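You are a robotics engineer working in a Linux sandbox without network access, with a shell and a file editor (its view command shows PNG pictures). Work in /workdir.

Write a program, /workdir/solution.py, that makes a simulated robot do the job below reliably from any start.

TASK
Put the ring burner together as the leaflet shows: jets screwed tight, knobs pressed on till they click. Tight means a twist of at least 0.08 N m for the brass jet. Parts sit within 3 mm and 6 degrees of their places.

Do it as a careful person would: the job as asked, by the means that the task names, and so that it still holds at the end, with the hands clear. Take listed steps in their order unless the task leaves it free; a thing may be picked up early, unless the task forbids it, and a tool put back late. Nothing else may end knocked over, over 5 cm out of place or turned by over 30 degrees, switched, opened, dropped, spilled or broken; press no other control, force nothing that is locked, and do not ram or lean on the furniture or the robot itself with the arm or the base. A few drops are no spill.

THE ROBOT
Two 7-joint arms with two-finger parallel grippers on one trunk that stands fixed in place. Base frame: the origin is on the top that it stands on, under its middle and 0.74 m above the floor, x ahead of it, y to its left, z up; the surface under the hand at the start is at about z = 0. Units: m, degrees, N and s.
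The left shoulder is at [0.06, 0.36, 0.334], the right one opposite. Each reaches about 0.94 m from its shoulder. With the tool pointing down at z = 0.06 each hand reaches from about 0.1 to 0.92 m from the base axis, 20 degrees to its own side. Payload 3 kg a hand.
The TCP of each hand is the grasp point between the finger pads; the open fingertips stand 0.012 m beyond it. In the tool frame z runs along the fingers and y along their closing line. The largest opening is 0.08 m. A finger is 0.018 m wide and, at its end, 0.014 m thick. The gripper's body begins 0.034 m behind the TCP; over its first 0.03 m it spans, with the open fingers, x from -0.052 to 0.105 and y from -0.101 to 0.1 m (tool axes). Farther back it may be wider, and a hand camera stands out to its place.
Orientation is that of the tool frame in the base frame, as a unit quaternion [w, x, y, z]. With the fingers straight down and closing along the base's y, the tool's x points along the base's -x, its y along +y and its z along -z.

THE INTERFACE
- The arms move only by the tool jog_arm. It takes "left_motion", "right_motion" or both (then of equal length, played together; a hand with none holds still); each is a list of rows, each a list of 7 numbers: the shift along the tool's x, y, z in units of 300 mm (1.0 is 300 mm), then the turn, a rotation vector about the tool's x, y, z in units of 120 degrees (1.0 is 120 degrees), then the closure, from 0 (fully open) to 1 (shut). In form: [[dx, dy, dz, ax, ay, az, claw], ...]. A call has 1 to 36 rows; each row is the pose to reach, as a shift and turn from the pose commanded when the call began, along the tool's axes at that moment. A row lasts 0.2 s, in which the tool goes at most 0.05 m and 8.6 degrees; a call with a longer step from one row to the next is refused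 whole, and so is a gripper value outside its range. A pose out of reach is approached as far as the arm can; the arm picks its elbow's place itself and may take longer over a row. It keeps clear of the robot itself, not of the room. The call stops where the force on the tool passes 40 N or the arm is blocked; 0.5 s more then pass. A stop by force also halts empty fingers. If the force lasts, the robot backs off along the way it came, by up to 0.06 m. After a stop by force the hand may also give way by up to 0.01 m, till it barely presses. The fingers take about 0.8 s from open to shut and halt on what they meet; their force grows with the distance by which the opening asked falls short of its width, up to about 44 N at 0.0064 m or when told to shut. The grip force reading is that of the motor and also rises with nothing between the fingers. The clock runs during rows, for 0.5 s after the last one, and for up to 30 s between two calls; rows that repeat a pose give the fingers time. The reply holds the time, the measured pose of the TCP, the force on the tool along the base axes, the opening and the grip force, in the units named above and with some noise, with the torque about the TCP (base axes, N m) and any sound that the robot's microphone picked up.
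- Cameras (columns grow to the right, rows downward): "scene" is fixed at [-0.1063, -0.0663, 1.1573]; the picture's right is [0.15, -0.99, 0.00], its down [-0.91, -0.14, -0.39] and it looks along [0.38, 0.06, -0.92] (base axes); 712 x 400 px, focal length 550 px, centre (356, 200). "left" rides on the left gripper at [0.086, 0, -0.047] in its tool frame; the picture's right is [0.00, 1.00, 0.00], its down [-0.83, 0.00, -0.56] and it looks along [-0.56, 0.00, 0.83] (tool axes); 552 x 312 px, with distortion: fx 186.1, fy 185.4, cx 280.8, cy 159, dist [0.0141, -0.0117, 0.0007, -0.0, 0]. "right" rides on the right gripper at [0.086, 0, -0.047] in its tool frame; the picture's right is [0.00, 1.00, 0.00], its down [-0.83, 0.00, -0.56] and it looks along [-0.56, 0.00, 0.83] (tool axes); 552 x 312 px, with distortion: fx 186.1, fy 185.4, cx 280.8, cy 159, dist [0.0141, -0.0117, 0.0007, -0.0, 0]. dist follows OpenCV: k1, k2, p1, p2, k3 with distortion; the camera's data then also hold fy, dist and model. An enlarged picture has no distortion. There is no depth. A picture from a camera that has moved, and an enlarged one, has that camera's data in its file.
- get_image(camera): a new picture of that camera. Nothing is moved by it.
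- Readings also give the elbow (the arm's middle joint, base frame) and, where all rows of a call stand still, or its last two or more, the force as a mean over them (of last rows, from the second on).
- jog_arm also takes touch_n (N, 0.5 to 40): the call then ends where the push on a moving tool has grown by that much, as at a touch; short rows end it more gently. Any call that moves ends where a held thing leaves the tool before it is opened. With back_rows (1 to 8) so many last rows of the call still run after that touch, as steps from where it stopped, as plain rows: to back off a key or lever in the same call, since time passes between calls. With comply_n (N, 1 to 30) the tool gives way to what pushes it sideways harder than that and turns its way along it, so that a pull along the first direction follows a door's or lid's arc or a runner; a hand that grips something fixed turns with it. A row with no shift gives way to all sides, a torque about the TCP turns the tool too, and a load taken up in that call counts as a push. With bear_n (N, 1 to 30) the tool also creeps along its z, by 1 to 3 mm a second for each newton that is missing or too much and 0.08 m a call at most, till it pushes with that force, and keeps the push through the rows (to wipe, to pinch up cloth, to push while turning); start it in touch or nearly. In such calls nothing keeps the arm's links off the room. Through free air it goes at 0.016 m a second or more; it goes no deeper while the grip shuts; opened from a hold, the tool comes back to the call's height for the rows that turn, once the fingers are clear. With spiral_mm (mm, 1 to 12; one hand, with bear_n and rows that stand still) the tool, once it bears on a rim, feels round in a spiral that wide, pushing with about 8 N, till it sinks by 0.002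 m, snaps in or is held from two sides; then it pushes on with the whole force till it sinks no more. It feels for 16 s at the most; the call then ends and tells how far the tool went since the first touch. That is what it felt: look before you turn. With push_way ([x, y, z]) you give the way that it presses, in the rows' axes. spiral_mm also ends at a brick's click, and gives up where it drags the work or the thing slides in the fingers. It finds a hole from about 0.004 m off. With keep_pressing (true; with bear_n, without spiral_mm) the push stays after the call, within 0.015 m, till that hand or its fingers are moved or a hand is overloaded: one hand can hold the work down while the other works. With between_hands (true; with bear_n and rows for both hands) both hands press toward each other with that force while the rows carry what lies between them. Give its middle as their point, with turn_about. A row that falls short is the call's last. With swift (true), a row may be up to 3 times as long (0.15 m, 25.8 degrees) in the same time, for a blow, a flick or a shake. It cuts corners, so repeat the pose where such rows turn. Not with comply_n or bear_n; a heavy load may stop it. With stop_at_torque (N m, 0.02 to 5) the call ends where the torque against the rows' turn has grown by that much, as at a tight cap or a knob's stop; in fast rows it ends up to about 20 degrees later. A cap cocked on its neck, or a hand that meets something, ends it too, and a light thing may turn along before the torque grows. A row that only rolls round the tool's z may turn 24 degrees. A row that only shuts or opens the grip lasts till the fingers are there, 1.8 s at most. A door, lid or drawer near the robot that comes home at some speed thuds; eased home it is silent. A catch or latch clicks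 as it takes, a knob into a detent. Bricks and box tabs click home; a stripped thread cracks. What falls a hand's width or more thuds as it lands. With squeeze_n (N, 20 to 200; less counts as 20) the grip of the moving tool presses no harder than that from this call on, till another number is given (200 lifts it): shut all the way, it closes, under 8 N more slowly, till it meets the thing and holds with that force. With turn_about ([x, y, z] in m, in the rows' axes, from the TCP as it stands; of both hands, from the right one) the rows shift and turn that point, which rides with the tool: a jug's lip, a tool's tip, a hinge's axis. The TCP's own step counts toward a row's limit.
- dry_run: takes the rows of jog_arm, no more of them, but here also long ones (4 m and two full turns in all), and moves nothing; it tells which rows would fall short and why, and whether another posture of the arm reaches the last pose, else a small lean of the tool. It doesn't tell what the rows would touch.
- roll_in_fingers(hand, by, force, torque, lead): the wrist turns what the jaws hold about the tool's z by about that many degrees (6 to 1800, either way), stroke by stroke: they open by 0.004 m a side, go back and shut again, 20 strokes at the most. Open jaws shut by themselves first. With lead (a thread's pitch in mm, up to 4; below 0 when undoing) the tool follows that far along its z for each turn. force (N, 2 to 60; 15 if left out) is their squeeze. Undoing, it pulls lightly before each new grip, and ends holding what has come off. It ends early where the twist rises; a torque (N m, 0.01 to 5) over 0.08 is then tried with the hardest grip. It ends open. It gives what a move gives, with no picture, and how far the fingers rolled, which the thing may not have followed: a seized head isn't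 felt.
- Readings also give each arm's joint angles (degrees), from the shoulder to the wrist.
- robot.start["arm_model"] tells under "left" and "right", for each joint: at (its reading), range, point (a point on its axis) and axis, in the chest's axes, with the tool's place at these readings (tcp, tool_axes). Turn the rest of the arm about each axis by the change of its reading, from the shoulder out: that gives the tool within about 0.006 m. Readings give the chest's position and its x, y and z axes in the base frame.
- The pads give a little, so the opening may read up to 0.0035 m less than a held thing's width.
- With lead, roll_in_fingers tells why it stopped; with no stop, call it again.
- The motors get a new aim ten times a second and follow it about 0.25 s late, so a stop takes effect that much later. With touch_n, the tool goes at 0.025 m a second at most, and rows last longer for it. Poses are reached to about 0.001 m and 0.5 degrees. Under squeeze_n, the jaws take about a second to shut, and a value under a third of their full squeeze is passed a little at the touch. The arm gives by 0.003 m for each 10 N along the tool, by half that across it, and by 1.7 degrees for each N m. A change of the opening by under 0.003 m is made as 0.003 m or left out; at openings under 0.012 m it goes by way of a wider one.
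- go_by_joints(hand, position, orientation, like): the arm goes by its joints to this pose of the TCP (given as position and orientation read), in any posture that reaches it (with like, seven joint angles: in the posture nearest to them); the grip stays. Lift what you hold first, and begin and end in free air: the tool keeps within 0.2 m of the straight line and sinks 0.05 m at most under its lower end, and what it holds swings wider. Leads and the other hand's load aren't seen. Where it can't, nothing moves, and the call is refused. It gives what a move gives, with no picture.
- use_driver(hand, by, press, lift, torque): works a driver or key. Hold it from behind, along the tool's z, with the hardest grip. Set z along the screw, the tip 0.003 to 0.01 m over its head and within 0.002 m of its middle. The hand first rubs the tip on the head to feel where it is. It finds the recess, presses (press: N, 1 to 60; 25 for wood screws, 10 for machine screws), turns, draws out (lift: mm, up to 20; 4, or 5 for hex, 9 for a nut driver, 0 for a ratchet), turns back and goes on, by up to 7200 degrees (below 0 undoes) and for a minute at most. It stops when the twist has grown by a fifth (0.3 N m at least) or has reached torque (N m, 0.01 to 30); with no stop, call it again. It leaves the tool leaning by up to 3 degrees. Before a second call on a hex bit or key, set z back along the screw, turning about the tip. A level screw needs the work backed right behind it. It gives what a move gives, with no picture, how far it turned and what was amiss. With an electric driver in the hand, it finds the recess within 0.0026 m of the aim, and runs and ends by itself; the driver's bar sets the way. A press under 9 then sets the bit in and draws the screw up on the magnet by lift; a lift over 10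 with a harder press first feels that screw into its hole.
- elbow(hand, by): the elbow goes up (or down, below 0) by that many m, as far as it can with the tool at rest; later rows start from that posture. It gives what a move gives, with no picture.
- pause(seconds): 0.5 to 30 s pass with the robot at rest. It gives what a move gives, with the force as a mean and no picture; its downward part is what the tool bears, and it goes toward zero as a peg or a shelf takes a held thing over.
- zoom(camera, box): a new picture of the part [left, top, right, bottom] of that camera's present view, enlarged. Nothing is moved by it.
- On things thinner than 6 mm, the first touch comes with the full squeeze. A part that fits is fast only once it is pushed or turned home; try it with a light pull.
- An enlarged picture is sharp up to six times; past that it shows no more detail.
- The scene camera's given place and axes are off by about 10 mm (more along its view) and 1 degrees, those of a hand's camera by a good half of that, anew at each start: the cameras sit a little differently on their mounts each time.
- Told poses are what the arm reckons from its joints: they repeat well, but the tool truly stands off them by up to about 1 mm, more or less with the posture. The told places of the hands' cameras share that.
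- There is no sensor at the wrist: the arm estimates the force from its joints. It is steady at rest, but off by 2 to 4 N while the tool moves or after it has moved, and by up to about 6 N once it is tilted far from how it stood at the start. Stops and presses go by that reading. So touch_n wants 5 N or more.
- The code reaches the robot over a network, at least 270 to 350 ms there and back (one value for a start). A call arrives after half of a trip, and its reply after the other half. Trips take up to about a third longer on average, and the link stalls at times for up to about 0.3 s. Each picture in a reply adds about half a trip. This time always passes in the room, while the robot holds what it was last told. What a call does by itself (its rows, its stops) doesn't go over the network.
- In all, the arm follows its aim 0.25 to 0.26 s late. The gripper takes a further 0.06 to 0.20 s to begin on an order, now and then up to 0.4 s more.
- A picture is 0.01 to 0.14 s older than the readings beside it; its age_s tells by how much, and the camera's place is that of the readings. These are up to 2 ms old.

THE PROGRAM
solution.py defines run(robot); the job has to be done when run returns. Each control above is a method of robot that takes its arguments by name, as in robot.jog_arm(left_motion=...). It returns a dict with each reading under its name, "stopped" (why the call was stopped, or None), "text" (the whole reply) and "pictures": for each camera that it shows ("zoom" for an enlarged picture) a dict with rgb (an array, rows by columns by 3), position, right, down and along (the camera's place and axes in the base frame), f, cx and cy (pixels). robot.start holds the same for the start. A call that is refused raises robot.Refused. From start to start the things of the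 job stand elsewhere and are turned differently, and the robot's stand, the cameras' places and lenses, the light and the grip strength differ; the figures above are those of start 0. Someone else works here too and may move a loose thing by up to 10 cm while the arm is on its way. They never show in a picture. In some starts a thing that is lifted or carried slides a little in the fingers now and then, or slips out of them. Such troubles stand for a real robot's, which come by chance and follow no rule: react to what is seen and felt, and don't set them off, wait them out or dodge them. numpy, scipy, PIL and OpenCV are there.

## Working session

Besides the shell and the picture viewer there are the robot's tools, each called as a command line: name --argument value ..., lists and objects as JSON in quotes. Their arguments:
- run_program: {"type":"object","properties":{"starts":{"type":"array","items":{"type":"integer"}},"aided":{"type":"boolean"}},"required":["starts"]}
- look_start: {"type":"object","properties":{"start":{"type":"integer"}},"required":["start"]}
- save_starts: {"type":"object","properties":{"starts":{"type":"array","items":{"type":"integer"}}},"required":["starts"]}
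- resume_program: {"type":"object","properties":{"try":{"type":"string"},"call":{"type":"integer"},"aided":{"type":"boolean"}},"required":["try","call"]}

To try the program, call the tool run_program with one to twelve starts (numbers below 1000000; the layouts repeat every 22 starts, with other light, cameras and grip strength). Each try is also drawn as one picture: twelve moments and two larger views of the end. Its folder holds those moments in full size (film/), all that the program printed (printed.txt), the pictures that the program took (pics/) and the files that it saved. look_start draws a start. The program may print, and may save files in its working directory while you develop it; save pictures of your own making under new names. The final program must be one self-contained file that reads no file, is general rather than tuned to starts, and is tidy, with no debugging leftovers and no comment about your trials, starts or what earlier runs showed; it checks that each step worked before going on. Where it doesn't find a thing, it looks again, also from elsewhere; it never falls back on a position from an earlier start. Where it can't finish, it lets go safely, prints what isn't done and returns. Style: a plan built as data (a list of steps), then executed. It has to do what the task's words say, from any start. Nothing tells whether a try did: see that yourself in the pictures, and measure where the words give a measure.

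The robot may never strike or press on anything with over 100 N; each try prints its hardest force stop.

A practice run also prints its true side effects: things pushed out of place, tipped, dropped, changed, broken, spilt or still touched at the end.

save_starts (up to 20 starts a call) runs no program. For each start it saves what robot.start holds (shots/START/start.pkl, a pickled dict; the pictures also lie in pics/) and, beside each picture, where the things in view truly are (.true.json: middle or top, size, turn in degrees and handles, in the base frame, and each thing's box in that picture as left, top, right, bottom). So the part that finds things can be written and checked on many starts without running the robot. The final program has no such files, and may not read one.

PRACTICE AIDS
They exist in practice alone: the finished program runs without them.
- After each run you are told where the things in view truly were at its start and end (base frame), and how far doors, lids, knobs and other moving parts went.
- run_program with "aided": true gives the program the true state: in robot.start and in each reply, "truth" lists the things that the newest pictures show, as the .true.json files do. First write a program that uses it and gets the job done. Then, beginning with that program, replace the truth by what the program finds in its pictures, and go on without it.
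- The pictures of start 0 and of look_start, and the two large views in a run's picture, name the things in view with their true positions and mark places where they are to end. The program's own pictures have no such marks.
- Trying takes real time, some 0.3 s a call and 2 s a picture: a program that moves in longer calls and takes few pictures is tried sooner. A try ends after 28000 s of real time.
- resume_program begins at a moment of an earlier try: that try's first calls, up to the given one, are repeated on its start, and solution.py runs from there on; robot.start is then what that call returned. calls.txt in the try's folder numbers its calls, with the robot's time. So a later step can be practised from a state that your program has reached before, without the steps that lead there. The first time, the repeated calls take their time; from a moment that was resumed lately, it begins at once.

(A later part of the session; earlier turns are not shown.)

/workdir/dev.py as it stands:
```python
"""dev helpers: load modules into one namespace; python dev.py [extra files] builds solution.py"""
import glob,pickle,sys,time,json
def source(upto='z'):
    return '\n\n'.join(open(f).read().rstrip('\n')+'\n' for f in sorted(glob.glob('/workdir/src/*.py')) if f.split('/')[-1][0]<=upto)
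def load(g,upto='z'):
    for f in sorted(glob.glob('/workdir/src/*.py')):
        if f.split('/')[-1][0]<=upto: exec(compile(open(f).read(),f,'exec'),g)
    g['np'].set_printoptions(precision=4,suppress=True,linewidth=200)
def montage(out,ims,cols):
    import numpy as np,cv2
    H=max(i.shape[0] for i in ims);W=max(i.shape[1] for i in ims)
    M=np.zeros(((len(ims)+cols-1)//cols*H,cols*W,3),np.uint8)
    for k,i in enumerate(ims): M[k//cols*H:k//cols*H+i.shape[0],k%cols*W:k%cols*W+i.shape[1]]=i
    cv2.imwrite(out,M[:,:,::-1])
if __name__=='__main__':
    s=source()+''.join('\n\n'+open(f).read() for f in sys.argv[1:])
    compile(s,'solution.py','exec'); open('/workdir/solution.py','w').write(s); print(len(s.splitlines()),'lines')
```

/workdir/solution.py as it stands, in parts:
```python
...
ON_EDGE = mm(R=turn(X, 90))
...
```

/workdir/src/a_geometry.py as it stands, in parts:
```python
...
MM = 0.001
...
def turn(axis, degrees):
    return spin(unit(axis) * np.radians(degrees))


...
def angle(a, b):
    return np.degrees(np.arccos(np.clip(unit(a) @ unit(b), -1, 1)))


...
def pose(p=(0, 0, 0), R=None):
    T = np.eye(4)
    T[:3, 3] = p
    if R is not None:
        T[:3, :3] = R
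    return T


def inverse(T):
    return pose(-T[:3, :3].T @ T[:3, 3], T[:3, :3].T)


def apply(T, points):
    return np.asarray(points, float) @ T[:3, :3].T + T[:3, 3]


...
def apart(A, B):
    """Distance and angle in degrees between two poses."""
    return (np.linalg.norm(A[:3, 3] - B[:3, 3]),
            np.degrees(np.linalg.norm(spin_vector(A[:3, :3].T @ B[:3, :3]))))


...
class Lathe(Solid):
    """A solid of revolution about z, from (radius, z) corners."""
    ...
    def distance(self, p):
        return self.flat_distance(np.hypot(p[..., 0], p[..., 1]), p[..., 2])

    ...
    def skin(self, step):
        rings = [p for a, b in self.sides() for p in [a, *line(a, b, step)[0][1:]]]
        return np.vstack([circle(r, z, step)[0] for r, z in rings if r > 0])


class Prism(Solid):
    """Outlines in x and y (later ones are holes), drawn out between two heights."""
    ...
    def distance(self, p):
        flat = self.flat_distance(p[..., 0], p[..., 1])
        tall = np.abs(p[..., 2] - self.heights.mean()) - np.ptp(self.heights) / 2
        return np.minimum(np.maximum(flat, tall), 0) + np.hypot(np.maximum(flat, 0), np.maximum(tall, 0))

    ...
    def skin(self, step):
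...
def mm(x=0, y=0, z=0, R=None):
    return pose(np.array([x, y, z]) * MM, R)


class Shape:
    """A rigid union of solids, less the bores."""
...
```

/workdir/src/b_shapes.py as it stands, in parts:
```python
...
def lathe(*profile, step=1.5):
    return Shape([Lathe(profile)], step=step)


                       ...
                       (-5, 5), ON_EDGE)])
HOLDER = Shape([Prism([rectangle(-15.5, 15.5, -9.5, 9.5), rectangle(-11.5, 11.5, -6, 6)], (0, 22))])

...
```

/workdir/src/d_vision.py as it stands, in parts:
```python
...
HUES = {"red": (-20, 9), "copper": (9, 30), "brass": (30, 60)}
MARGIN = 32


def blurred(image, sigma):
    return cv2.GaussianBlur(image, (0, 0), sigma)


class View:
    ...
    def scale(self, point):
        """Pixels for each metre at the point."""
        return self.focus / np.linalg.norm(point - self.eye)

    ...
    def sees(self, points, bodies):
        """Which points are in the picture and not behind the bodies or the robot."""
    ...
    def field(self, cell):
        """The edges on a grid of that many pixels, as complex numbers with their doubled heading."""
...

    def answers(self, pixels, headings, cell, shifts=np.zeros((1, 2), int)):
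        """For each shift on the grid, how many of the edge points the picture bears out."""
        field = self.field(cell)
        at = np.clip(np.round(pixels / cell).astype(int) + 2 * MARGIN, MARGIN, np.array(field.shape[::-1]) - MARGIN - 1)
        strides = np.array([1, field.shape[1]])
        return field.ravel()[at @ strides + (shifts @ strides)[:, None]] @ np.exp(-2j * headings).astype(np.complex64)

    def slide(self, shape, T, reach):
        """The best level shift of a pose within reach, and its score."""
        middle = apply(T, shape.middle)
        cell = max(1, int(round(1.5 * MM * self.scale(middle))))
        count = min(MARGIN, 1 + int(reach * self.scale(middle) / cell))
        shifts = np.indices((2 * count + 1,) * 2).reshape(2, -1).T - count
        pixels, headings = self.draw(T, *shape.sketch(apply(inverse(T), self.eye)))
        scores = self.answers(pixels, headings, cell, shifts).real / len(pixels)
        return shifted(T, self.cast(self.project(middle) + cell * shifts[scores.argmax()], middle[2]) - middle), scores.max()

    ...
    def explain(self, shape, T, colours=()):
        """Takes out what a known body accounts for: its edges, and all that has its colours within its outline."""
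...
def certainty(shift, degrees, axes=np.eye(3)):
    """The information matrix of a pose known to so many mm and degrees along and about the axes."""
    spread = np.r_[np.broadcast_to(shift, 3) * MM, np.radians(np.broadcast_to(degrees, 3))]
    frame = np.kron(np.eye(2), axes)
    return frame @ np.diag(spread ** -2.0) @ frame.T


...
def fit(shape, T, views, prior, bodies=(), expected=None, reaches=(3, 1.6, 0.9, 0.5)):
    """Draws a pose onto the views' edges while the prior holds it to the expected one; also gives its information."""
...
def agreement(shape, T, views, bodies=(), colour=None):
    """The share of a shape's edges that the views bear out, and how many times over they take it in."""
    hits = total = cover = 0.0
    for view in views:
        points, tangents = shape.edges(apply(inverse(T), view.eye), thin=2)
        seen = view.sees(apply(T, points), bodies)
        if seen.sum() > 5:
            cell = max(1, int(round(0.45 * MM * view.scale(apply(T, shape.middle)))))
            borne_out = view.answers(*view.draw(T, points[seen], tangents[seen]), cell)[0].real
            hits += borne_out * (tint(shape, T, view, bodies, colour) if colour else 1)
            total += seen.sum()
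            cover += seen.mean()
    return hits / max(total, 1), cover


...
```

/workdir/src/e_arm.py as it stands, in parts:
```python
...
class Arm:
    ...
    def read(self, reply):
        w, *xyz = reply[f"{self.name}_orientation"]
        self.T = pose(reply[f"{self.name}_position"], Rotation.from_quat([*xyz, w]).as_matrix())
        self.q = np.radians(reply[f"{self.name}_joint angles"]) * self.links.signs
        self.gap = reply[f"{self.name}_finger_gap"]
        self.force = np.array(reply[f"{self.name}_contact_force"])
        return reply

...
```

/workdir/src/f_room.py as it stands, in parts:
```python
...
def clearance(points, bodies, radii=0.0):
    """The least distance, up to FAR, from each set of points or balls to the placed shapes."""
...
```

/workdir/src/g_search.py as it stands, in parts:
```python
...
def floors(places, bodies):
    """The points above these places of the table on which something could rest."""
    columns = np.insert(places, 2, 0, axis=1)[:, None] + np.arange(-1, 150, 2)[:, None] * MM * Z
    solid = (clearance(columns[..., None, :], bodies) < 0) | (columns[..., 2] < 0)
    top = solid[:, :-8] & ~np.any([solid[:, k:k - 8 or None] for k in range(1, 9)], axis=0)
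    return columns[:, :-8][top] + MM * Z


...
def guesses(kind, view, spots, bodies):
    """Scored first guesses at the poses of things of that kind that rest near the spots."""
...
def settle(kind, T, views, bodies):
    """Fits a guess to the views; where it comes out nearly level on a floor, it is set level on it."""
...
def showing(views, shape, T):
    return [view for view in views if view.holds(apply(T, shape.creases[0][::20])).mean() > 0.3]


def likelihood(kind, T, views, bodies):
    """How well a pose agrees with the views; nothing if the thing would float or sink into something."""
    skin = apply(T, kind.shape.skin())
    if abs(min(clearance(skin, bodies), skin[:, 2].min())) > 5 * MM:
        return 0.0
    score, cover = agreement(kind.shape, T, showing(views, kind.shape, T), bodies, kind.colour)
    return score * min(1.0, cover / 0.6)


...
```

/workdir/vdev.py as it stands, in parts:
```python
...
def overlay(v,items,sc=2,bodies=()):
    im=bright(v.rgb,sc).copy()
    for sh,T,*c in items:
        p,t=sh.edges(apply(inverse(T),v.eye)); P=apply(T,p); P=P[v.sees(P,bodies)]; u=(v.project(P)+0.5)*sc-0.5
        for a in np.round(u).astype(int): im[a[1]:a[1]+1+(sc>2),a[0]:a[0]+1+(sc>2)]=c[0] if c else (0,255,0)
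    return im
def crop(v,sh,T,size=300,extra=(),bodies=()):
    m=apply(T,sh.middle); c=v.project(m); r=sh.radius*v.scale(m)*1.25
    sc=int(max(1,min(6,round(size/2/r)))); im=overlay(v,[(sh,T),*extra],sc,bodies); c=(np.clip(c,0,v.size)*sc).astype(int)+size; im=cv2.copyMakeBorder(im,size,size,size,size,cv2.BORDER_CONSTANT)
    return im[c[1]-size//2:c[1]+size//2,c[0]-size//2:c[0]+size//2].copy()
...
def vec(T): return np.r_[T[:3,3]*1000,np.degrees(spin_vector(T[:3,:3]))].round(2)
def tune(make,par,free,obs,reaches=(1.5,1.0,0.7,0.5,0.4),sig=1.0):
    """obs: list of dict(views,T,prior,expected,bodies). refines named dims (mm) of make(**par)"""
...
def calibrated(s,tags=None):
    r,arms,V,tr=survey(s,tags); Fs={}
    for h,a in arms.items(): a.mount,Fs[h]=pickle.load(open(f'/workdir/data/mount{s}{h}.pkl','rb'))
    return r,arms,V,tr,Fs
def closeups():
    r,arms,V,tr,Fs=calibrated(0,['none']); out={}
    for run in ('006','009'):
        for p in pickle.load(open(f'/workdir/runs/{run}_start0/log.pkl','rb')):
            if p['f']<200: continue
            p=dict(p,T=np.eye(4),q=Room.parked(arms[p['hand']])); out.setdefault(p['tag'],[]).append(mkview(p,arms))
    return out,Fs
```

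```bash
cd /workdir && (python -m cProfile -o tmp/prof tmp/t10.py 5 > /dev/null; python -c "
import pstats; pstats.Stats('tmp/prof').sort_stats('cumtime').print_stats(28)" | cut -c1-150 | tail -32) & cd /workdir && cat > tmp/t12.py <<'E'
exec(open('/workdir/vdev.py').read())
K={k.name:k for k,n in KINDS}; ims=[]
for s in map(int,sys.argv[2:]):
    r,arms,V,tr,Fs=calibrated(s,['survey']); f=pickle.load(open(f'data/found{s}.pkl','rb'))
    for name in sys.argv[1].split(','):
        sh=K[name].shape
        for T in f[name]:
            vs=[v for v in V if v.sees(apply(T,sh.skin()[::10]),[]).mean()>0.7]
            ims+=[crop(v,sh,T,220) for v in vs[:3]]
dev.montage('tmp/a.png',ims,9)
E
python tmp/t12.py support,knob,jet,cup 0 5; wait
```

```text
   ncalls  tottime  percall  cumtime  percall filename:lineno(function)
    519/1    0.006    0.000   62.713   62.713 {built-in method builtins.exec}
        1    0.013    0.013   62.713   62.713 tmp/t10.py:1(<module>)
        9    0.040    0.004   58.048    6.450 /workdir/src/g_search.py:81(search)
      155    0.003    0.000   28.411    0.183 /workdir/src/g_search.py:56(settle)
      181    0.449    0.002   28.250    0.156 /workdir/src/d_vision.py:199(fit)
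    97124    5.622    0.000   19.784    0.000 /workdir/src/a_geometry.py:255(hides)
63954/34301    0.047    0.000   19.436    0.001 {built-in method builtins.sorted}
    22030    0.009    0.000   19.402    0.001 /workdir/src/g_search.py:84(<genexpr>)
    22237    1.726    0.000   19.393    0.001 /workdir/src/g_search.py:40(guesses)
     4790    1.115    0.000   14.652    0.003 /workdir/src/d_vision.py:80(sees)
     2973    0.050    0.000   14.197    0.005 /workdir/src/d_vision.py:92(outline)
    10913    6.983    0.001   11.663    0.001 /workdir/src/d_vision.py:133(matches)
   193080    0.374    0.000   10.708    0.000 /workdir/src/a_geometry.py:244(distance)
    22021    0.318    0.000    9.437    0.000 /workdir/src/d_vision.py:123(slide)
     5094    0.142    0.000    8.784    0.002 /workdir/src/a_geometry.py:272(edges)
      310    0.004    0.000    8.392    0.027 /workdir/src/g_search.py:72(likelihood)
      267    0.025    0.000    7.906    0.030 /workdir/src/d_vision.py:219(agreement)
   154221    3.879    0.000    7.564    0.000 /workdir/src/d_vision.py:63(project)
  1332067    7.503    0.000    7.503    0.000 {method 'reduce' of 'numpy.ufunc' objects}
   131037    1.359    0.000    5.380    0.000 /workdir/src/a_geometry.py:190(distance)
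   855105    5.129    0.000    5.275    0.000 /workdir/src/a_geometry.py:57(apply)
   255017    3.324    0.000    5.231    0.000 /workdir/src/a_geometry.py:120(flat_distance)
    22934    0.590    0.000    4.718    0.000 /workdir/src/d_vision.py:76(holds)
    22926    3.602    0.000    4.195    0.000 /workdir/src/d_vision.py:116(answers)
      905    0.024    0.000    3.412    0.004 /workdir/src/d_vision.py:234(tint)
   123979    0.369    0.000    2.875    0.000 /workdir/src/a_geometry.py:159(distance)
```

View /workdir/tmp/a.png

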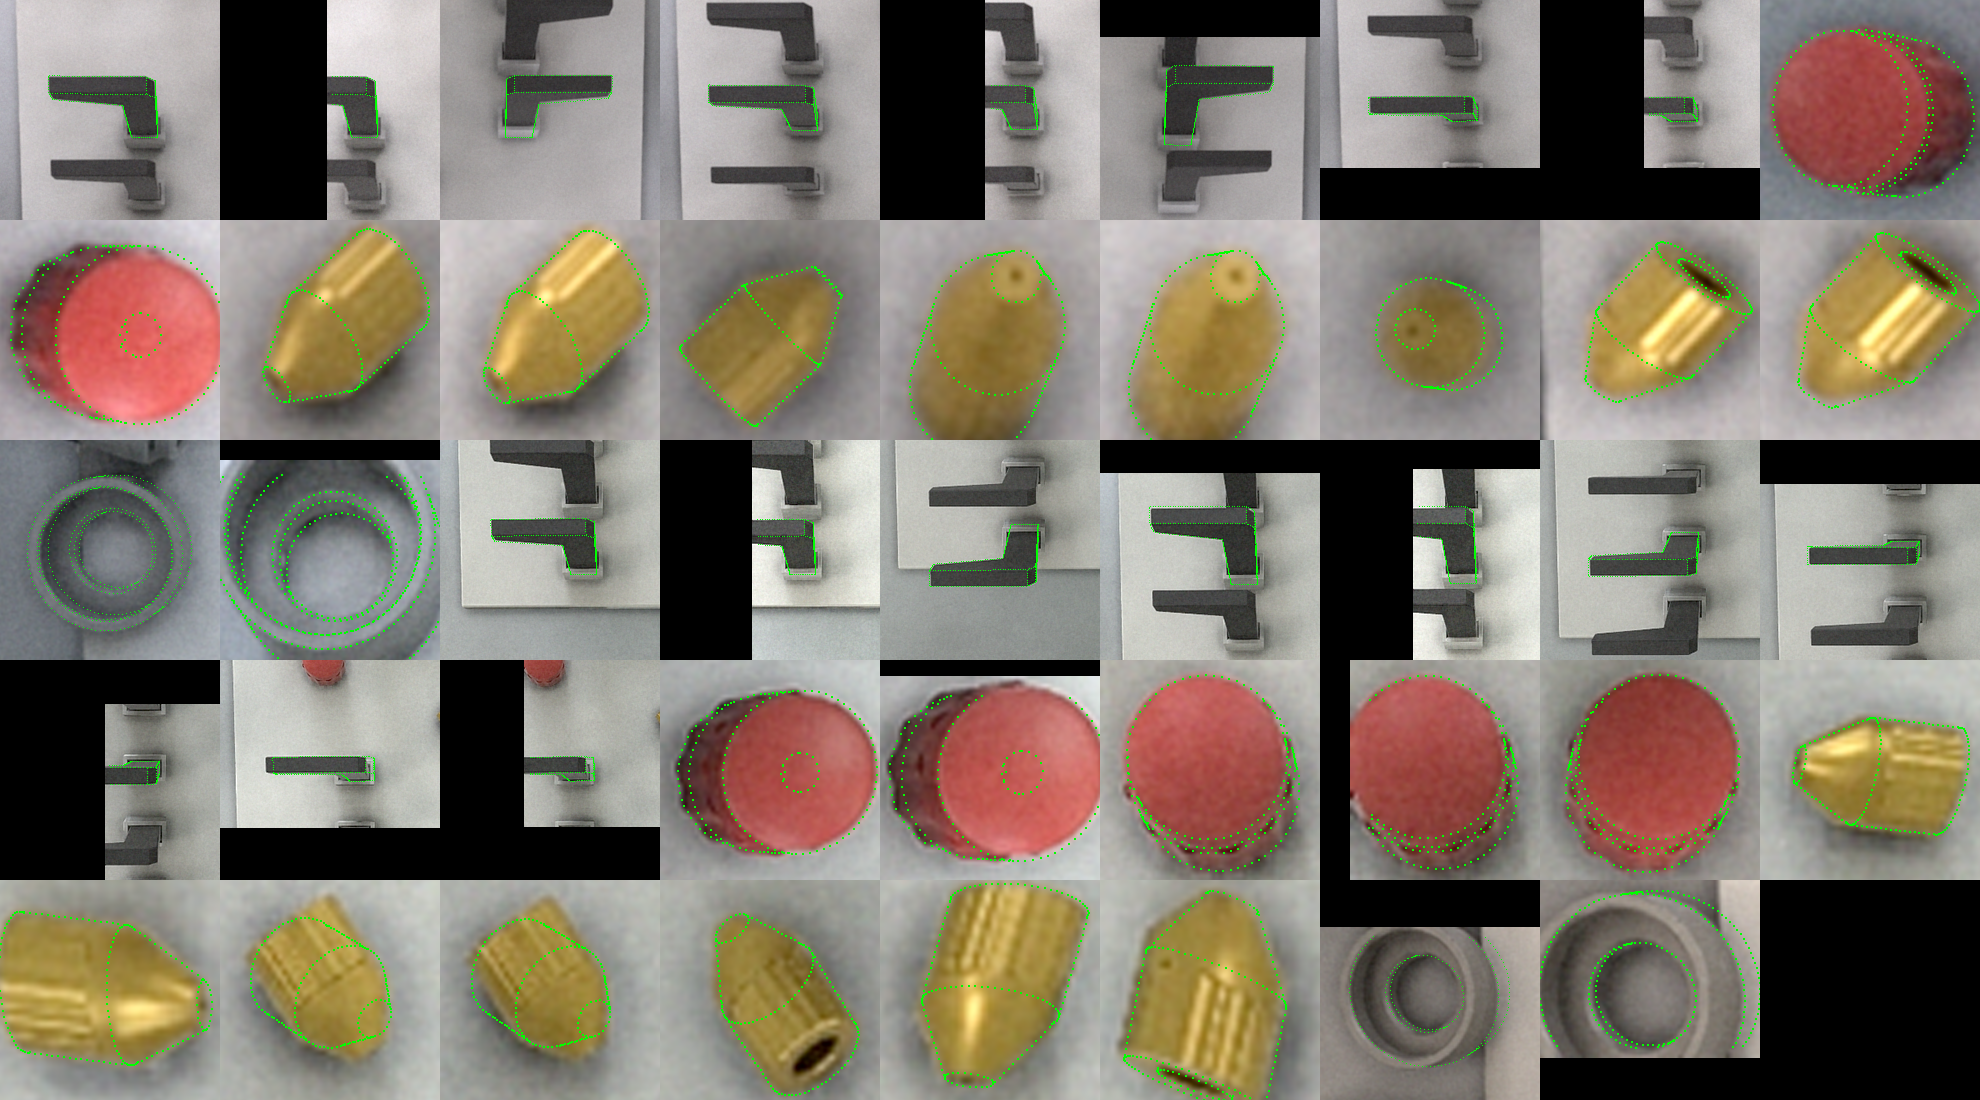

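```bash
cd /workdir && python - <<'E'
s=open('src/d_vision.py').read()
s=s.replace('''MARGIN = 32
''','''MARGIN = 32


def square(count):
    """All whole steps in a plane up to that many each way."""
    return np.indices((2 * count + 1,) * 2).reshape(2, -1).T - count
''')
s=s.replace('''        count = min(MARGIN, 1 + int(reach * self.scale(middle) / cell))
        shifts = np.indices((2 * count + 1,) * 2).reshape(2, -1).T - count
''','''        shifts = square(min(MARGIN, 1 + int(reach * self.scale(middle) / cell)))
''')
s=s.replace("shifts).real / len(pixels)","shifts) / np.sqrt(len(pixels))")
s=s.replace("def answers(self, pixels, headings, cell, shifts=np.zeros((1, 2), int)):","def answers(self, pixels, headings, cell, shifts):")
s=s.replace("        return field.ravel()[at @ strides + (shifts @ strides)[:, None]] @ np.exp(-2j * headings).astype(np.complex64)",
"        found = field.ravel()[at @ strides + (shifts @ strides)[:, None]]\n        return (found @ np.exp(-2j * headings).astype(np.complex64)).real")
s=s.replace("tangents[seen]), cell)[0].real","tangents[seen]), cell, square(1)).max()")
s=s.replace('''    """The share of a shape's edges that the views bear out, and how many times over they take it in."""''','''    """The share of a shape's edge points that the views bear out, their number, and how often it is taken in."""''')
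s=s.replace("return hits / max(total, 1), cover","return hits / max(total, 1), total, cover")
open('src/d_vision.py','w').write(s)
s=open('src/g_search.py').read()
i=s.index('def likelihood(')
s=s[:i]+'''def judge(kind, T, views, bodies):
    """The weight of the evidence for a pose, and the share of its edges that are seen; none if it floats or sinks."""
    skin = apply(T, kind.shape.skin())
    if abs(min(clearance(skin, bodies), skin[:, 2].min())) > 5 * MM:
        return 0.0, 0.0
    share, count, cover = agreement(kind.shape, T, showing(views, kind.shape, T), bodies, kind.colour)
    return share * np.sqrt(count) * (0.8 if T[2, 2] < -0.5 else 1), share * min(1.0, cover / 0.6)


def unlike(kind, A, B):
    return (angle(A[:3, 2], B[:3, 2]) if kind.round else apart(A, B)[1]) > 17


def search(kind, count, views, places, bodies):
    """The poses of up to so many things of that kind near the places; the views no longer show them afterwards."""
    shape, spots, bodies, found, misses = kind.shape, floors(places, bodies), list(bodies), [], 0
    ranked = sorted((guess for view in views for guess in guesses(kind, view, spots, bodies)), key=lambda g: -g[1])
    while ranked and len(found) < count and misses < 6:
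        middles = np.array([apply(T, shape.middle) for T, _ in ranked])
        near = np.linalg.norm(middles - middles[0], axis=1) < min(shape.radius, 25 * MM)
        rivals = []
        for T, score in itertools.compress(ranked, near):
            if len(rivals) < 6 and score > 0.55 * ranked[0][1] and all(unlike(kind, T, U) for U in rivals):
                rivals.append(T)
        ranked = list(itertools.compress(ranked, ~near))
        rivals = [settle(kind, T, showing(views, shape, T), bodies) for T in rivals]
        (_, share), T = max(((judge(kind, T, views, bodies), T) for T in rivals), key=lambda entry: entry[0])
        if share < FOUND:
            misses += 1
            MISS.append(share)
            continue
        LAST.append(share)
        found.append(T)
        bodies.append((shape, T))
        for view in showing(views, shape, T):
            view.explain(shape, T, [kind.colour] if kind.colour in HUES else [])
        ranked = [(U, score) for U, score in ranked if shape.distance(apply(inverse(T) @ U, shape.skin()[::7])).min() > -MM]
    return found
'''
open('src/g_search.py','w').write(s)
E
cat > tmp/t13.py <<'E'
exec(open('/workdir/vdev.py').read())
import inspect
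C,Fs=closeups(); bodies=[(BOARD,Fs['right'])]
def jet(r=8.4,h1=14,rt=3,h=24): return lathe((4.5,0),(r,0),(r,h1),(rt,h),(0,h),(0,10),(4.5,10),step=0.8)
def knob(rb=16.4,h1=13,r=15.4,h2=19.4,h=21.5): return lathe((4,0),(rb,0),(rb,h1),(r,h1),(r,h2),(0,h),(0,12),(4,12))
def cap(rs=23,h0=5,r=28,h1=13,rt=21.7,h=18): return lathe((0,0),(rs,0),(rs,h0),(r,h0),(r,h1),(rt,h),(0,h))
def cup(ri=14.6,r=28,h=17.5,rw=24.5,rf=24,hf=7,rc=16,hc=5.5): return lathe((ri,0),(r,0),(r,h),(rw,h),(rf,h-1),(rf,hf),(rc,hf),(ri,hc))
def tube(rf=22,hf=3.2,r=18,h1=55.3,r2=17.3,h2=56,rs=14,h3=61.6,r3=12.6,h=63,ri=9.2): return lathe((12.5,0),(rf,0),(rf,hf),(r,hf),(r,h1),(r2,h2),(rs,h2),(rs,h3),(r3,h),(ri,h),(ri,40),(12.5,36))
def fring(r=89.7,h0=6,h1=10,r1=83.8,h=16,r2=51.9,ri=44,h2=10,h3=6): return lathe((50.5,0),(86,0),(86,h0),(r,h0),(r,h1),(r1,h),(r2,h),(ri,h2),(ri,h3),(50.5,h3),step=3)
def bring(ri=46.7,r=90,h=18,r1=86.5,hf=8,r2=50,rh=14.6,y=68): return Shape([Lathe([(ri,0),(r,0),(r,h),(r1,h),(r1,hf),(r2,hf),(r2,h),(ri,h)])],[Lathe([(0,-9),(rh,-9),(rh,0),(rh,hf),(rh,19),(0,19)],mm(0,k*y)) for k in(-1,1)],step=3)
def sup(w=10.5,h1=87,x1=5.5,h=92,L=52.5,h2=82,h3=73,t=5): return Shape([Prism([[(-w,0),(w,0),(w,h1),(x1,h),(-L,h),(-L,h2),(-w,h3)]],(-t,t),ON_EDGE)])
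ims=[]
for tag,make,p,yaw in [('jet',jet,(.39,-.22,.01),0),('knob',knob,(.147,-.159,0),0),('cap',cap,(.396,.175,.01),0),('cup',cup,(.205,.2,.01),0),('tube',tube,(.143,.118,0),0),('fring',fring,(.521,-.396,.01),0),('bring',bring,(.504,.364,.01),-53),('sup',sup,(.291,-.3,.01),0)]:
    if len(sys.argv)>1 and tag not in sys.argv: continue
    par={k:v.default for k,v in inspect.signature(make).parameters.items()}; vs=C[tag]; T0=pose(p,turn(Z,yaw)); sh=make()
    if tag=='bring':
        T0=max([T0@pose(R=turn(Z,a)) for a in range(0,180,3)],key=lambda T:agreement(sh,T,vs)[0])
    obs=[]
    for v in vs:
        pr=certainty((10,10,0.3),(0.15,0.15,3)); T=fit(sh,v.slide(sh,T0,6*MM)[0],[v],pr,expected=T0)[0]
        if agreement(sh,T,[v])[0]>0.25: obs.append(dict(views=[v],T=T,prior=pr,expected=T0))
    print(tag,len(obs),len(vs))
    import io,contextlib
    with contextlib.redirect_stdout(io.StringIO()) as o: par=tune(make,par,list(par),obs,reaches=(1.5,1.2,1,0.8,0.6,0.5,0.4,0.4),sig=0.5)
    print(o.getvalue().splitlines()[-1],[vec(o['T'])[:3] for o in obs])
    ims+=[overlay(o['views'][0],[(make(**par),o['T'])],1) for o in obs[:2]]
dev.montage('tmp/a.png',ims,4)
E
python tmp/t13.py
```

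```text
jet 3 3
0.4 rms 0.416 w 113 r=8.45 h1=15.64 rt=2.99 h=23.74 [array([ 390.44, -220.46,    9.93]), array([ 390.19, -220.04,   10.05]), array([ 390.45, -221.05,   10.02])]
knob 3 3
0.4 rms 0.328 w 283 rb=16.78 h1=13.26 r=15.45 h2=19.81 h=21.32 [array([ 146.65, -159.84,    0.11]), array([ 146.15, -160.16,   -0.24]), array([ 146.77, -160.06,    0.1 ])]
cap 2 2
0.4 rms 0.254 w 262 rs=25.54 h0=3.38 r=28.35 h1=11.58 rt=20.93 h=16.74 [array([396.73, 175.67,  10.09]), array([398.12, 176.58,   9.98])]
cup 2 2
0.4 rms 0.347 w 672 ri=14.76 r=28.02 h=16.8 rw=25.14 rf=24.1 hf=6.8 rc=16.23 hc=5.18 [array([204.35, 200.22,   9.9 ]), array([204.77, 201.05,  10.08])]
tube 3 3
0.4 rms 0.252 w 708 rf=22.05 hf=3.15 r=17.96 h1=53.81 r2=16.95 h2=54.93 rs=13.98 h3=61.46 r3=12.33 h=61.92 ri=9.34 [array([142.64, 117.7 ,  -0.18]), array([142.67, 117.82,   0.04]), array([143.  , 117.7 ,   0.11])]
fring 2 2
0.4 rms 0.209 w 1326 r=90.33 h0=5.15 h1=9.05 r1=84.34 h=15.3 r2=52.19 ri=42.67 h2=11.44 h3=7.28 [array([ 521.91, -396.61,    9.79]), array([ 521.91, -397.87,   10.31])]
bring 2 2
0.4 rms 0.304 w 1446 ri=46.72 r=89.69 h=18.38 r1=86.45 hf=8.16 r2=49.77 rh=14.46 y=67.9 [array([503.61, 363.5 ,  10.25]), array([503.69, 363.14,   9.74])]
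sup 2 2
0.4 rms 0.2 w 348 w=10.63 h1=86.4 x1=5.95 h=92.02 L=51.62 h2=82.59 h3=72.52 t=4.57 [array([ 290.46, -300.11,   10.22]), array([ 290.94, -300.63,    9.88])]
```

View /workdir/tmp/a.png

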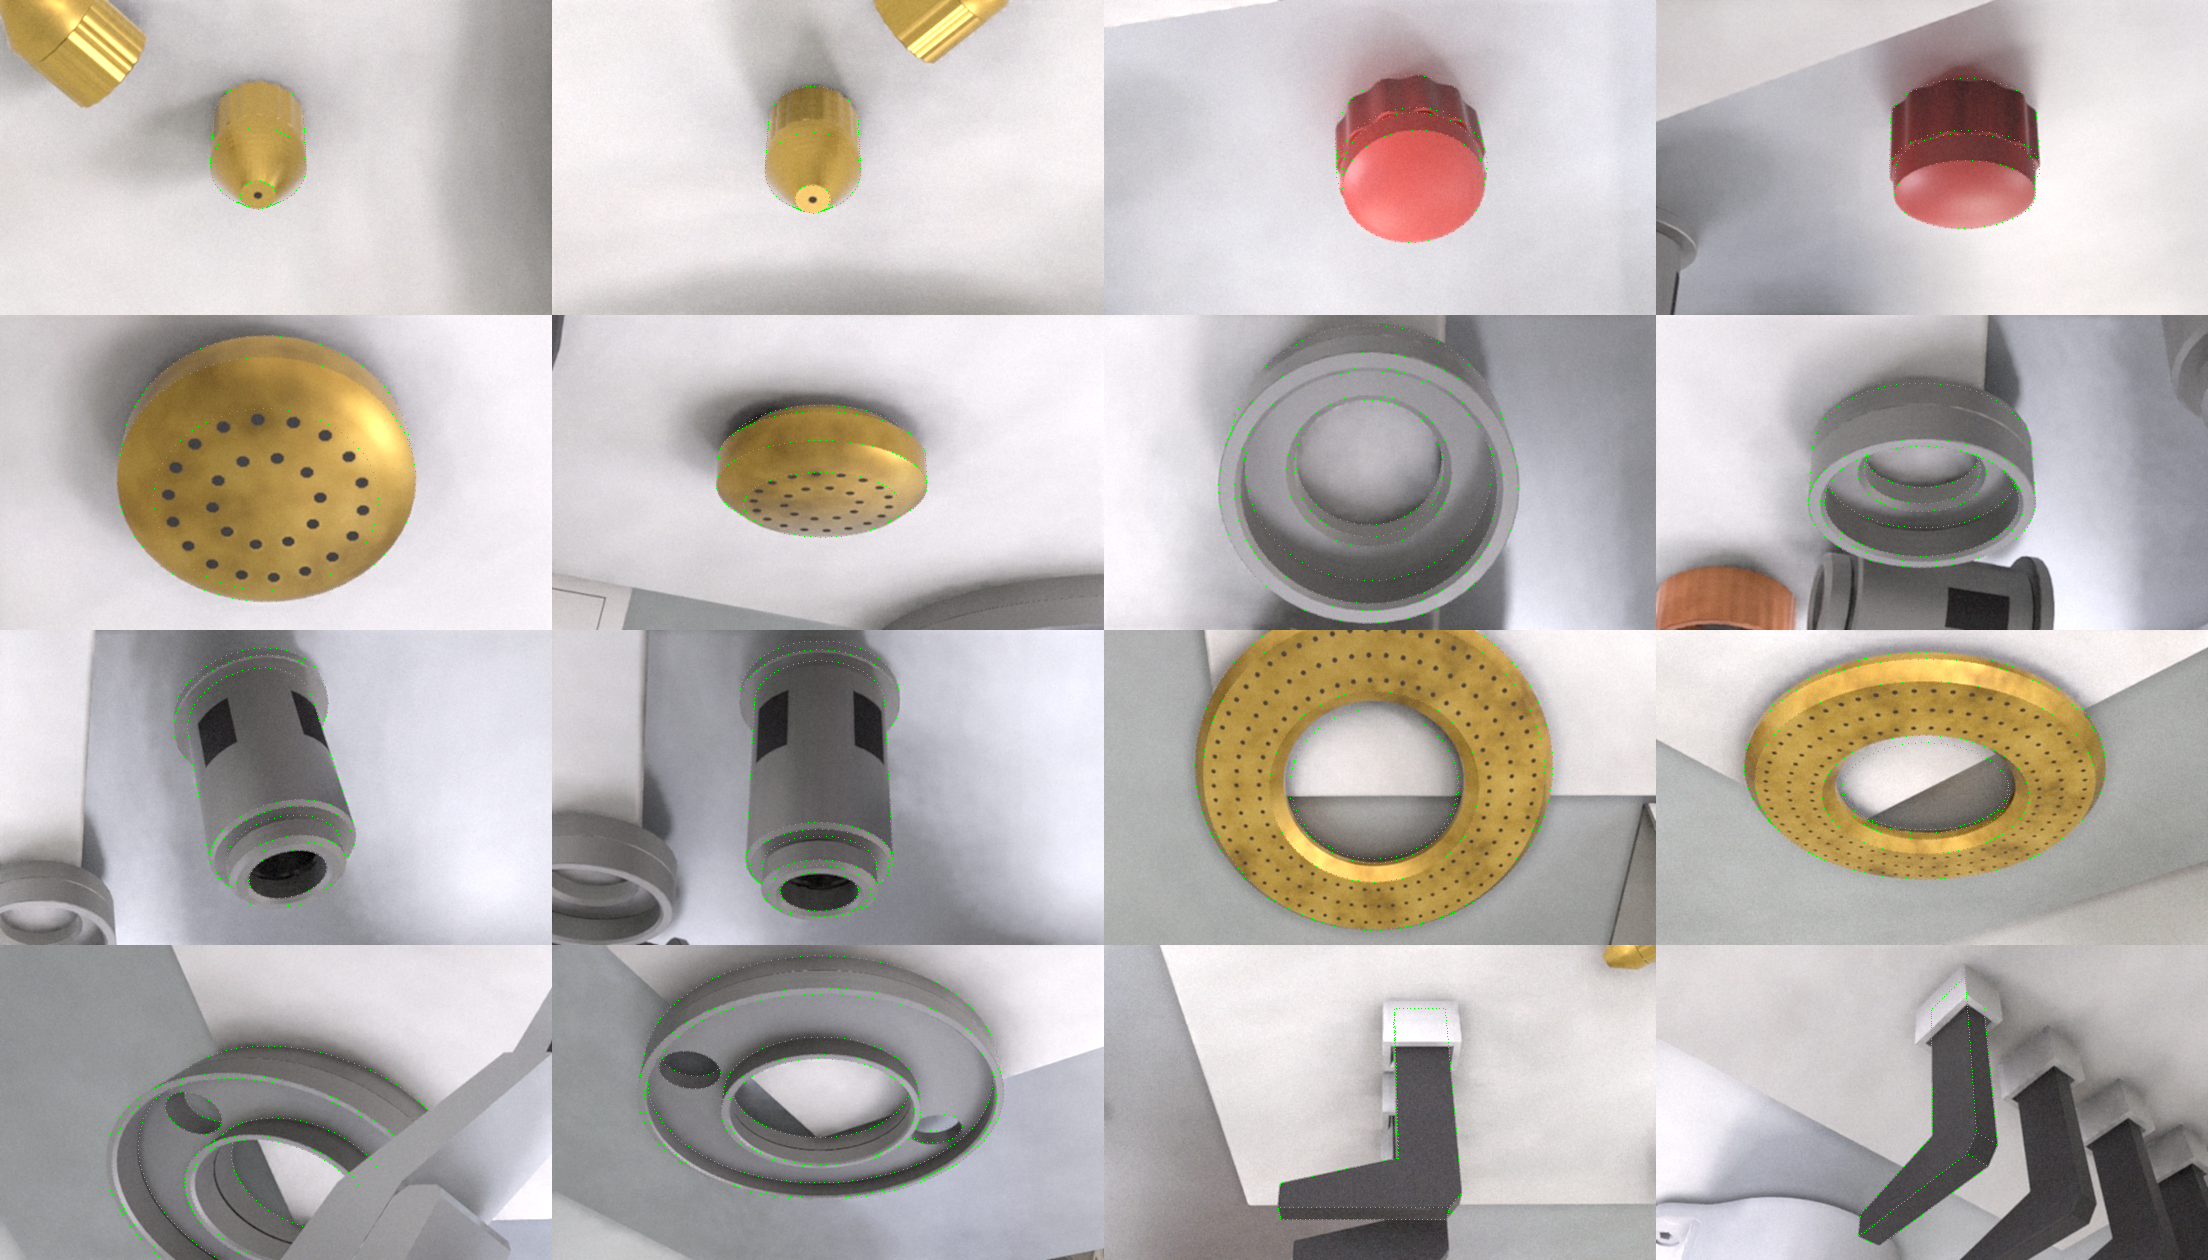

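```bash
cd /workdir && python - <<'E'
s=open('src/b_shapes.py').read()
i=s.index('JET = ');j=s.index('HOLDER = ')
s=s[:i]+'''JET = lathe((4.5, 0), (8.4, 0), (8.4, 14.3), (3, 24), (0, 24), (0, 10), (4.5, 10), step=0.8)
TUBE = lathe((12.5, 0), (22, 0), (22, 3.2), (18, 3.2), (18, 54.4), (17, 55.4), (14, 55.4), (14, 61.5),
             (12.5, 62.6), (9.3, 62.6), (9.3, 40), (12.5, 36))
COLLAR = lathe((19, 0), (21.8, 0), (21.8, 18), (19, 18))
CUP = lathe((14.7, 0), (28, 0), (28, 17.3), (25, 17.3), (24.1, 16.3), (24.1, 7), (16.2, 7), (14.7, 5.3))
CAP = lathe((0, 0), (23, 0), (23, 5), (28.1, 5), (28.1, 12.6), (21.5, 17.6), (0, 18))
KNOB = lathe((4, 0), (16.6, 0), (16.6, 13.3), (15.4, 13.3), (15.4, 19.8), (0, 21.5), (0, 12), (4, 12))
BURNER_RING = Shape(
    [Lathe([(46.7, 0), (89.8, 0), (89.8, 18), (86.5, 18), (86.5, 8), (49.9, 8), (49.9, 18), (46.7, 18)])],
    [Lathe([(0, -9), (14.6, -9), (14.6, 0), (14.6, 8), (14.6, 19), (0, 19)], mm(0, y)) for y in (-68, 68)], step=3)
FLAME_RING = lathe((50.5, 0), (86, 0), (86, 6), (90, 6), (90, 10), (84, 15.8), (52, 15.8), (46, 10),
                   (46, 6), (50.5, 6), step=3)
SUPPORT = Shape([Prism([[(-10.5, 0), (10.5, 0), (10.5, 86.6), (5.8, 92), (-52, 92), (-52, 82.4), (-10.5, 72.7)]],
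                       (-4.8, 4.8), ON_EDGE)])
'''+s[j:]
open('src/b_shapes.py','w').write(s)
E
(python tmp/t10.py 0 1 2 3 4 5 6 7 8 9 10 > tmp/o1 2>&1 &  python tmp/t10.py 11 12 13 14 15 16 17 18 19 20 21 > tmp/o2 2>&1; wait); cat tmp/o1 tmp/o2 | grep -v explain | sed 's/mm//g; s/ next /;/; s/  */ /g' | awk '/START/{printf "\n%s",$0;next}{printf "\n%s",$0}' | head -120
```

```text
Still running in the background as job /tmp/bash_jobs.1000/86ac6c737ff1 (pid 3255).
```

```bash
cd /workdir && cat > tmp/sumfound.py <<'E'
import re,sys
s=None; lo={}; nx={}; tt=0
for l in open('tmp/o1').read().splitlines()+open('tmp/o2').read().splitlines():
    if l.startswith('START'): s=l.split()[1]; continue
    m=re.match(r' (.*?) (\d)/(\d) (.*)next (\S+) (\d+)s',l)
    if not m:
        if 'explain' not in l: print(l)
        continue
    name,a,b,rest,n,t=m.groups(); bad=a!=b; tt+=int(t)
    nx.setdefault(name,[]).append(float(n))
    for e in rest.split('|'):
        if not e.strip(): continue
        sc=float(e.split()[0]); lo.setdefault(name,[]).append(sc)
        m2=re.search(r'([\d.]+)mm t(\d+)/(\d+)',e)
        if m2:
            d,x,y=map(float,m2.groups()); x=min(x,180-x) if name=='collar' else x
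            bad|=d>4 or abs(x-y)>7
        else:
            x=float(re.search(r' t(\d+)',e).group(1)); bad|= name not in('jet','knob') or (name=='jet' and 3<x<80) or x>100 or (name=='knob' and x>3)
    if bad: print(s,l)
for k in lo: print(k,sorted(lo[k])[:4],sorted(nx[k])[-3:])
print(tt)
E
python tmp/sumfound.py; grep START tmp/o1 tmp/o2 | cut -d' ' -f2,4- | tr '\n' ' '
```

```text
0  support 3/4 0.51 1.7mm t0/0 | 0.53 1.8mm t0/0 | 0.34 0.6mm t1/0 next 0.23 24s
1  support 3/4 0.47 0.7mm t0/0 | 0.45 0.6mm t0/0 | 0.34 0.7mm t0/0 next 0.22 41s
1  collar 3/3 0.67 0.9mm t0/0 | 0.65 7.4mm t11/0 | 0.59 0.7mm t0/0 next 0.00 6s
1  knob 2/2 0.58 ?[ 0.152 -0.124  0.009] t0 | 0.48 ?[ 0.179 -0.32   0.017] t26 next 0.00 4s
2  cap 0/1  next 0.23 8s
2  support 3/4 0.50 1.4mm t0/0 | 0.45 1.5mm t0/0 | 0.49 1.6mm t0/0 next 0.25 18s
2  collar 2/3 0.59 1.6mm t18/18 | 0.64 1.6mm t18/17 next 0.22 8s
2  knob 2/2 0.52 ?[ 0.173 -0.489  0.015] t21 | 0.54 ?[ 0.178 -0.584  0.017] t25 next 0.00 5s
2  tube 3/3 0.42 4.8mm t1/0 | 0.38 0.7mm t0/0 | 0.44 1.8mm t0/0 next 0.00 18s
3  support 4/4 0.44 1.0mm t0/0 | 0.43 0.9mm t0/0 | 0.36 0.8mm t0/0 | 0.42 9.7mm t4/0 next 0.23 32s
3  jet 3/3 0.30 ?[ 0.378 -0.358  0.018] t93 | 0.30 ?[ 0.481 -0.287  0.019] t95 | 0.26 6.1mm t20/90 next 0.00 11s
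3  tube 3/3 0.59 0.9mm t0/0 | 0.52 0.7mm t0/0 | 0.56 5.3mm t1/0 next 0.00 35s
4  support 4/4 0.58 1.3mm t0/0 | 0.57 1.5mm t0/0 | 0.50 1.5mm t0/0 | 0.43 3.3mm t9/0 next 0.00 19s
4  cup 1/1 0.41 5.9mm t0/0 next 0.00 16s
5  cup 1/1 0.41 2.0mm t20/12 next 0.00 16s
6  support 4/4 0.46 2.2mm t3/0 | 0.40 1.1mm t0/0 | 0.29 1.0mm t0/0 | 0.32 5.5mm t6/0 next 0.00 21s
6  collar 3/3 0.49 1.4mm t0/0 | 0.65 1.3mm t0/0 | 0.57 4.5mm t1/0 next 0.00 8s
6  knob 2/2 0.53 ?[ 0.172 -0.1    0.01 ] t0 | 0.45 ?[ 0.172 -0.205  0.015] t20 next 0.00 8s
7  support 4/4 0.54 0.8mm t0/0 | 0.45 0.6mm t0/0 | 0.38 0.7mm t0/0 | 0.51 5.3mm t6/0 next 0.00 22s
7  knob 2/2 0.54 ?[ 0.149 -0.226  0.01 ] t0 | 0.56 ?[ 0.181 -0.474  0.016] t27 next 0.00 3s
7  jet 2/3 0.51 1.8mm t89/90 | 0.32 ?[ 0.48  -0.288  0.018] t92 next 0.24 5s
8  support 4/4 0.53 1.7mm t0/0 | 0.47 1.7mm t0/0 | 0.33 1.9mm t0/0 | 0.28 ?[0.335 0.21  0.056] t0 next 0.19 19s
8  knob 2/2 0.61 ?[ 0.129 -0.241  0.01 ] t0 | 0.54 ?[ 0.177 -0.41   0.015] t25 next 0.00 4s
8  tube 3/3 0.57 2.0mm t0/0 | 0.49 11.7mm t10/0 | 0.43 1.3mm t0/0 next 0.00 18s
9  support 3/4 0.45 0.7mm t0/0 | 0.44 0.7mm t0/0 | 0.31 4.9mm t3/0 next 0.18 33s
9  tube 3/3 0.60 0.7mm t0/0 | 0.60 0.8mm t0/0 | 0.27 ?[0.167 0.05  0.036] t21 next 0.00 18s
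10  support 4/4 0.55 2.2mm t0/0 | 0.52 2.2mm t0/0 | 0.51 2.2mm t0/0 | 0.46 5.5mm t0/0 next 0.00 27s
10  jet 3/3 0.49 1.5mm t91/90 | 0.31 ?[ 0.404 -0.435  0.018] t90 | 0.29 ?[ 0.347 -0.402  0.02 ] t18 next 0.00 4s
10  tube 3/3 0.59 1.7mm t0/0 | 0.56 5.4mm t1/0 | 0.53 2.4mm t0/0 next 0.00 7s
11  jet 3/3 0.48 ?[ 0.447 -0.428  0.028] t20 | 0.36 1.5mm t21/0 | 0.41 ?[ 0.347 -0.44   0.019] t87 next 0.00 5s
12  support 4/4 0.56 1.3mm t0/0 | 0.53 1.4mm t0/0 | 0.36 0.6mm t0/0 | 0.44 6.4mm t6/0 next 0.00 38s
12  collar 3/3 0.66 1.8mm t0/0 | 0.67 4.5mm t0/0 | 0.62 1.9mm t0/0 next 0.00 7s
12  tube 3/3 0.55 1.9mm t0/0 | 0.43 9.5mm t2/0 | 0.55 4.6mm t1/0 next 0.00 19s
13  collar 3/3 0.39 0.5mm t0/0 | 0.37 4.4mm t11/0 | 0.47 0.4mm t0/0 next 0.00 6s
13  knob 2/2 0.55 ?[ 0.135 -0.196  0.01 ] t0 | 0.49 ?[ 0.183 -0.519  0.014] t169 next 0.00 5s
13  tube 3/3 0.56 0.8mm t0/0 | 0.50 4.8mm t1/0 | 0.49 0.8mm t0/0 next 0.00 21s
14  support 4/4 0.47 2.3mm t0/0 | 0.48 2.2mm t0/0 | 0.30 4.6mm t0/0 | 0.39 2.1mm t0/0 next 0.00 16s
14  collar 3/3 0.57 1.0mm t0/0 | 0.57 1.6mm t23/24 | 0.39 3.3mm t22/0 next 0.00 7s
14  knob 2/2 0.43 ?[ 0.196 -0.535  0.02 ] t0 | 0.44 ?[ 0.172 -0.285  0.015] t19 next 0.00 4s
14  jet 1/3 0.33 ?[ 0.456 -0.456  0.018] t90 next 0.19 17s
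15  cap 1/1 0.43 2.1mm t9/0 next 0.00 11s
15  support 3/4 0.52 1.6mm t0/0 | 0.55 1.7mm t0/0 | 0.52 1.5mm t0/0 next 0.25 23s
15  collar 3/3 0.54 1.5mm t0/0 | 0.51 1.8mm t16/0 | 0.55 1.2mm t0/0 next 0.00 7s
16  support 4/4 0.51 2.0mm t0/0 | 0.48 2.0mm t0/0 | 0.40 1.9mm t0/0 | 0.61 5.9mm t5/0 next 0.00 17s
16  collar 3/3 0.59 0.8mm t0/0 | 0.50 0.9mm t24/0 | 0.65 0.4mm t0/0 next 0.00 7s
16  jet 3/3 0.40 1.8mm t88/90 | 0.32 ?[ 0.362 -0.306  0.023] t32 | 0.27 ?[ 0.504 -0.288  0.018] t95 next 0.00 8s
17  knob 2/2 0.44 ?[ 0.299 -0.202  0.023] t4 | 0.58 ?[0.148 0.068 0.01 ] t0 next 0.00 5s
17  cup 1/1 0.38 4.9mm t1/0 next 0.00 13s
18  support 4/4 0.50 0.7mm t0/0 | 0.43 0.7mm t0/0 | 0.50 1.1mm t0/0 | 0.52 13.7mm t14/0 next 0.00 24s
18  collar 3/3 0.45 0.7mm t0/0 | 0.42 1.3mm t0/0 | 0.30 7.4mm t21/0 next 0.00 9s
18  knob 2/2 0.55 ?[ 0.157 -0.444  0.01 ] t0 | 0.37 ?[ 0.175 -0.577  0.016] t20 next 0.00 4s
18  jet 3/3 0.41 ?[ 0.427 -0.456  0.019] t91 | 0.34 1.6mm t90/90 | 0.27 ?[ 0.388 -0.403  0.024] t34 next 0.00 6s
19  collar 3/3 0.56 1.8mm t0/0 | 0.52 8.8mm t13/0 | 0.56 1.1mm t0/0 next 0.00 5s
19  jet 3/3 0.44 ?[ 0.389 -0.131  0.015] t92 | 0.38 ?[ 0.47  -0.154  0.016] t91 | 0.32 4.9mm t90/90 next 0.00 10s
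19  burner ring 1/1 0.39 7.5mm t5/0 next 0.00 1s
19  tube 3/3 0.49 0.7mm t0/0 | 0.46 1.4mm t0/0 | 0.26 ?[0.295 0.249 0.05 ] t16 next 0.00 19s
19  cup 1/1 0.68 4.7mm t11/0 next 0.00 14s
20  support 2/4 0.38 2.4mm t0/0 | 0.49 4.0mm t3/0 next 0.24 22s
20  knob 2/2 0.62 ?[ 0.142 -0.036  0.01 ] t0 | 0.41 ?[ 0.177 -0.183  0.011] t22 next 0.00 6s
20  jet 2/3 0.32 ?[ 0.331 -0.213  0.02 ] t16 | 0.30 ?[ 0.477 -0.19   0.02 ] t17 next 0.16 12s
21  support 3/4 0.44 1.6mm t0/0 | 0.48 1.2mm t0/0 | 0.27 1.3mm t0/0 next 0.17 25s
21  knob 2/2 0.59 ?[ 0.157 -0.185  0.01 ] t0 | 0.36 ?[ 0.181 -0.388  0.019] t20 next 0.00 9s
flame ring [0.51, 0.53, 0.54, 0.55] [0.0, 0.0, 0.0]
cap [0.3, 0.31, 0.33, 0.35] [0.0, 0.0, 0.23]
support [0.27, 0.28, 0.29, 0.3] [0.24, 0.25, 0.25]
collar [0.3, 0.32, 0.33, 0.37] [0.0, 0.0, 0.22]
knob [0.36, 0.37, 0.41, 0.41] [0.0, 0.0, 0.0]
jet [0.26, 0.27, 0.27, 0.28] [0.16, 0.19, 0.24]
burner ring [0.39, 0.41, 0.42, 0.43] [0.0, 0.0, 0.0]
tube [0.26, 0.27, 0.28, 0.33] [0.0, 0.17, 0.22]
cup [0.27, 0.35, 0.37, 0.38] [0.0, 0.0, 0.0]
2047
0 [ 3.35 -2.3   0.19] 1 [ 2.75  3.57 -0.15] 2 [-6.02  7.14 -0.49] 3 [ 3.68 -1.99  0.11] 4 [-0.09  5.39 -0.14] 5 [-7.85 -3.79 -0.17] 6 [-3.04  0.71  0.06] 7 [-1.53 -8.37  0.13] 8 [ 0.46  1.15 -0.14] 9 [-1.95  8.54 -0.12] 10 [-0.46 -2.55  0.08] 11 [-0.31  0.33  0.08] 12 [ 2.77 -1.57 -0.17] 13 [-2.42 -3.36 -0.16] 14 [-6.15  7.54 -0.6 ] 15 [-5.11 -3.86 -0.02] 16 [-3.08 -0.89 -1.  ] 17 [-2.97 -2.39 -1.4 ] 18 [-7.13 -3.33 -0.09] 19 [-5.17  5.85 -0.39] 20 [-2.6  -6.33 -0.58] 21 [ 1.03 -0.36  0.04] 
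```

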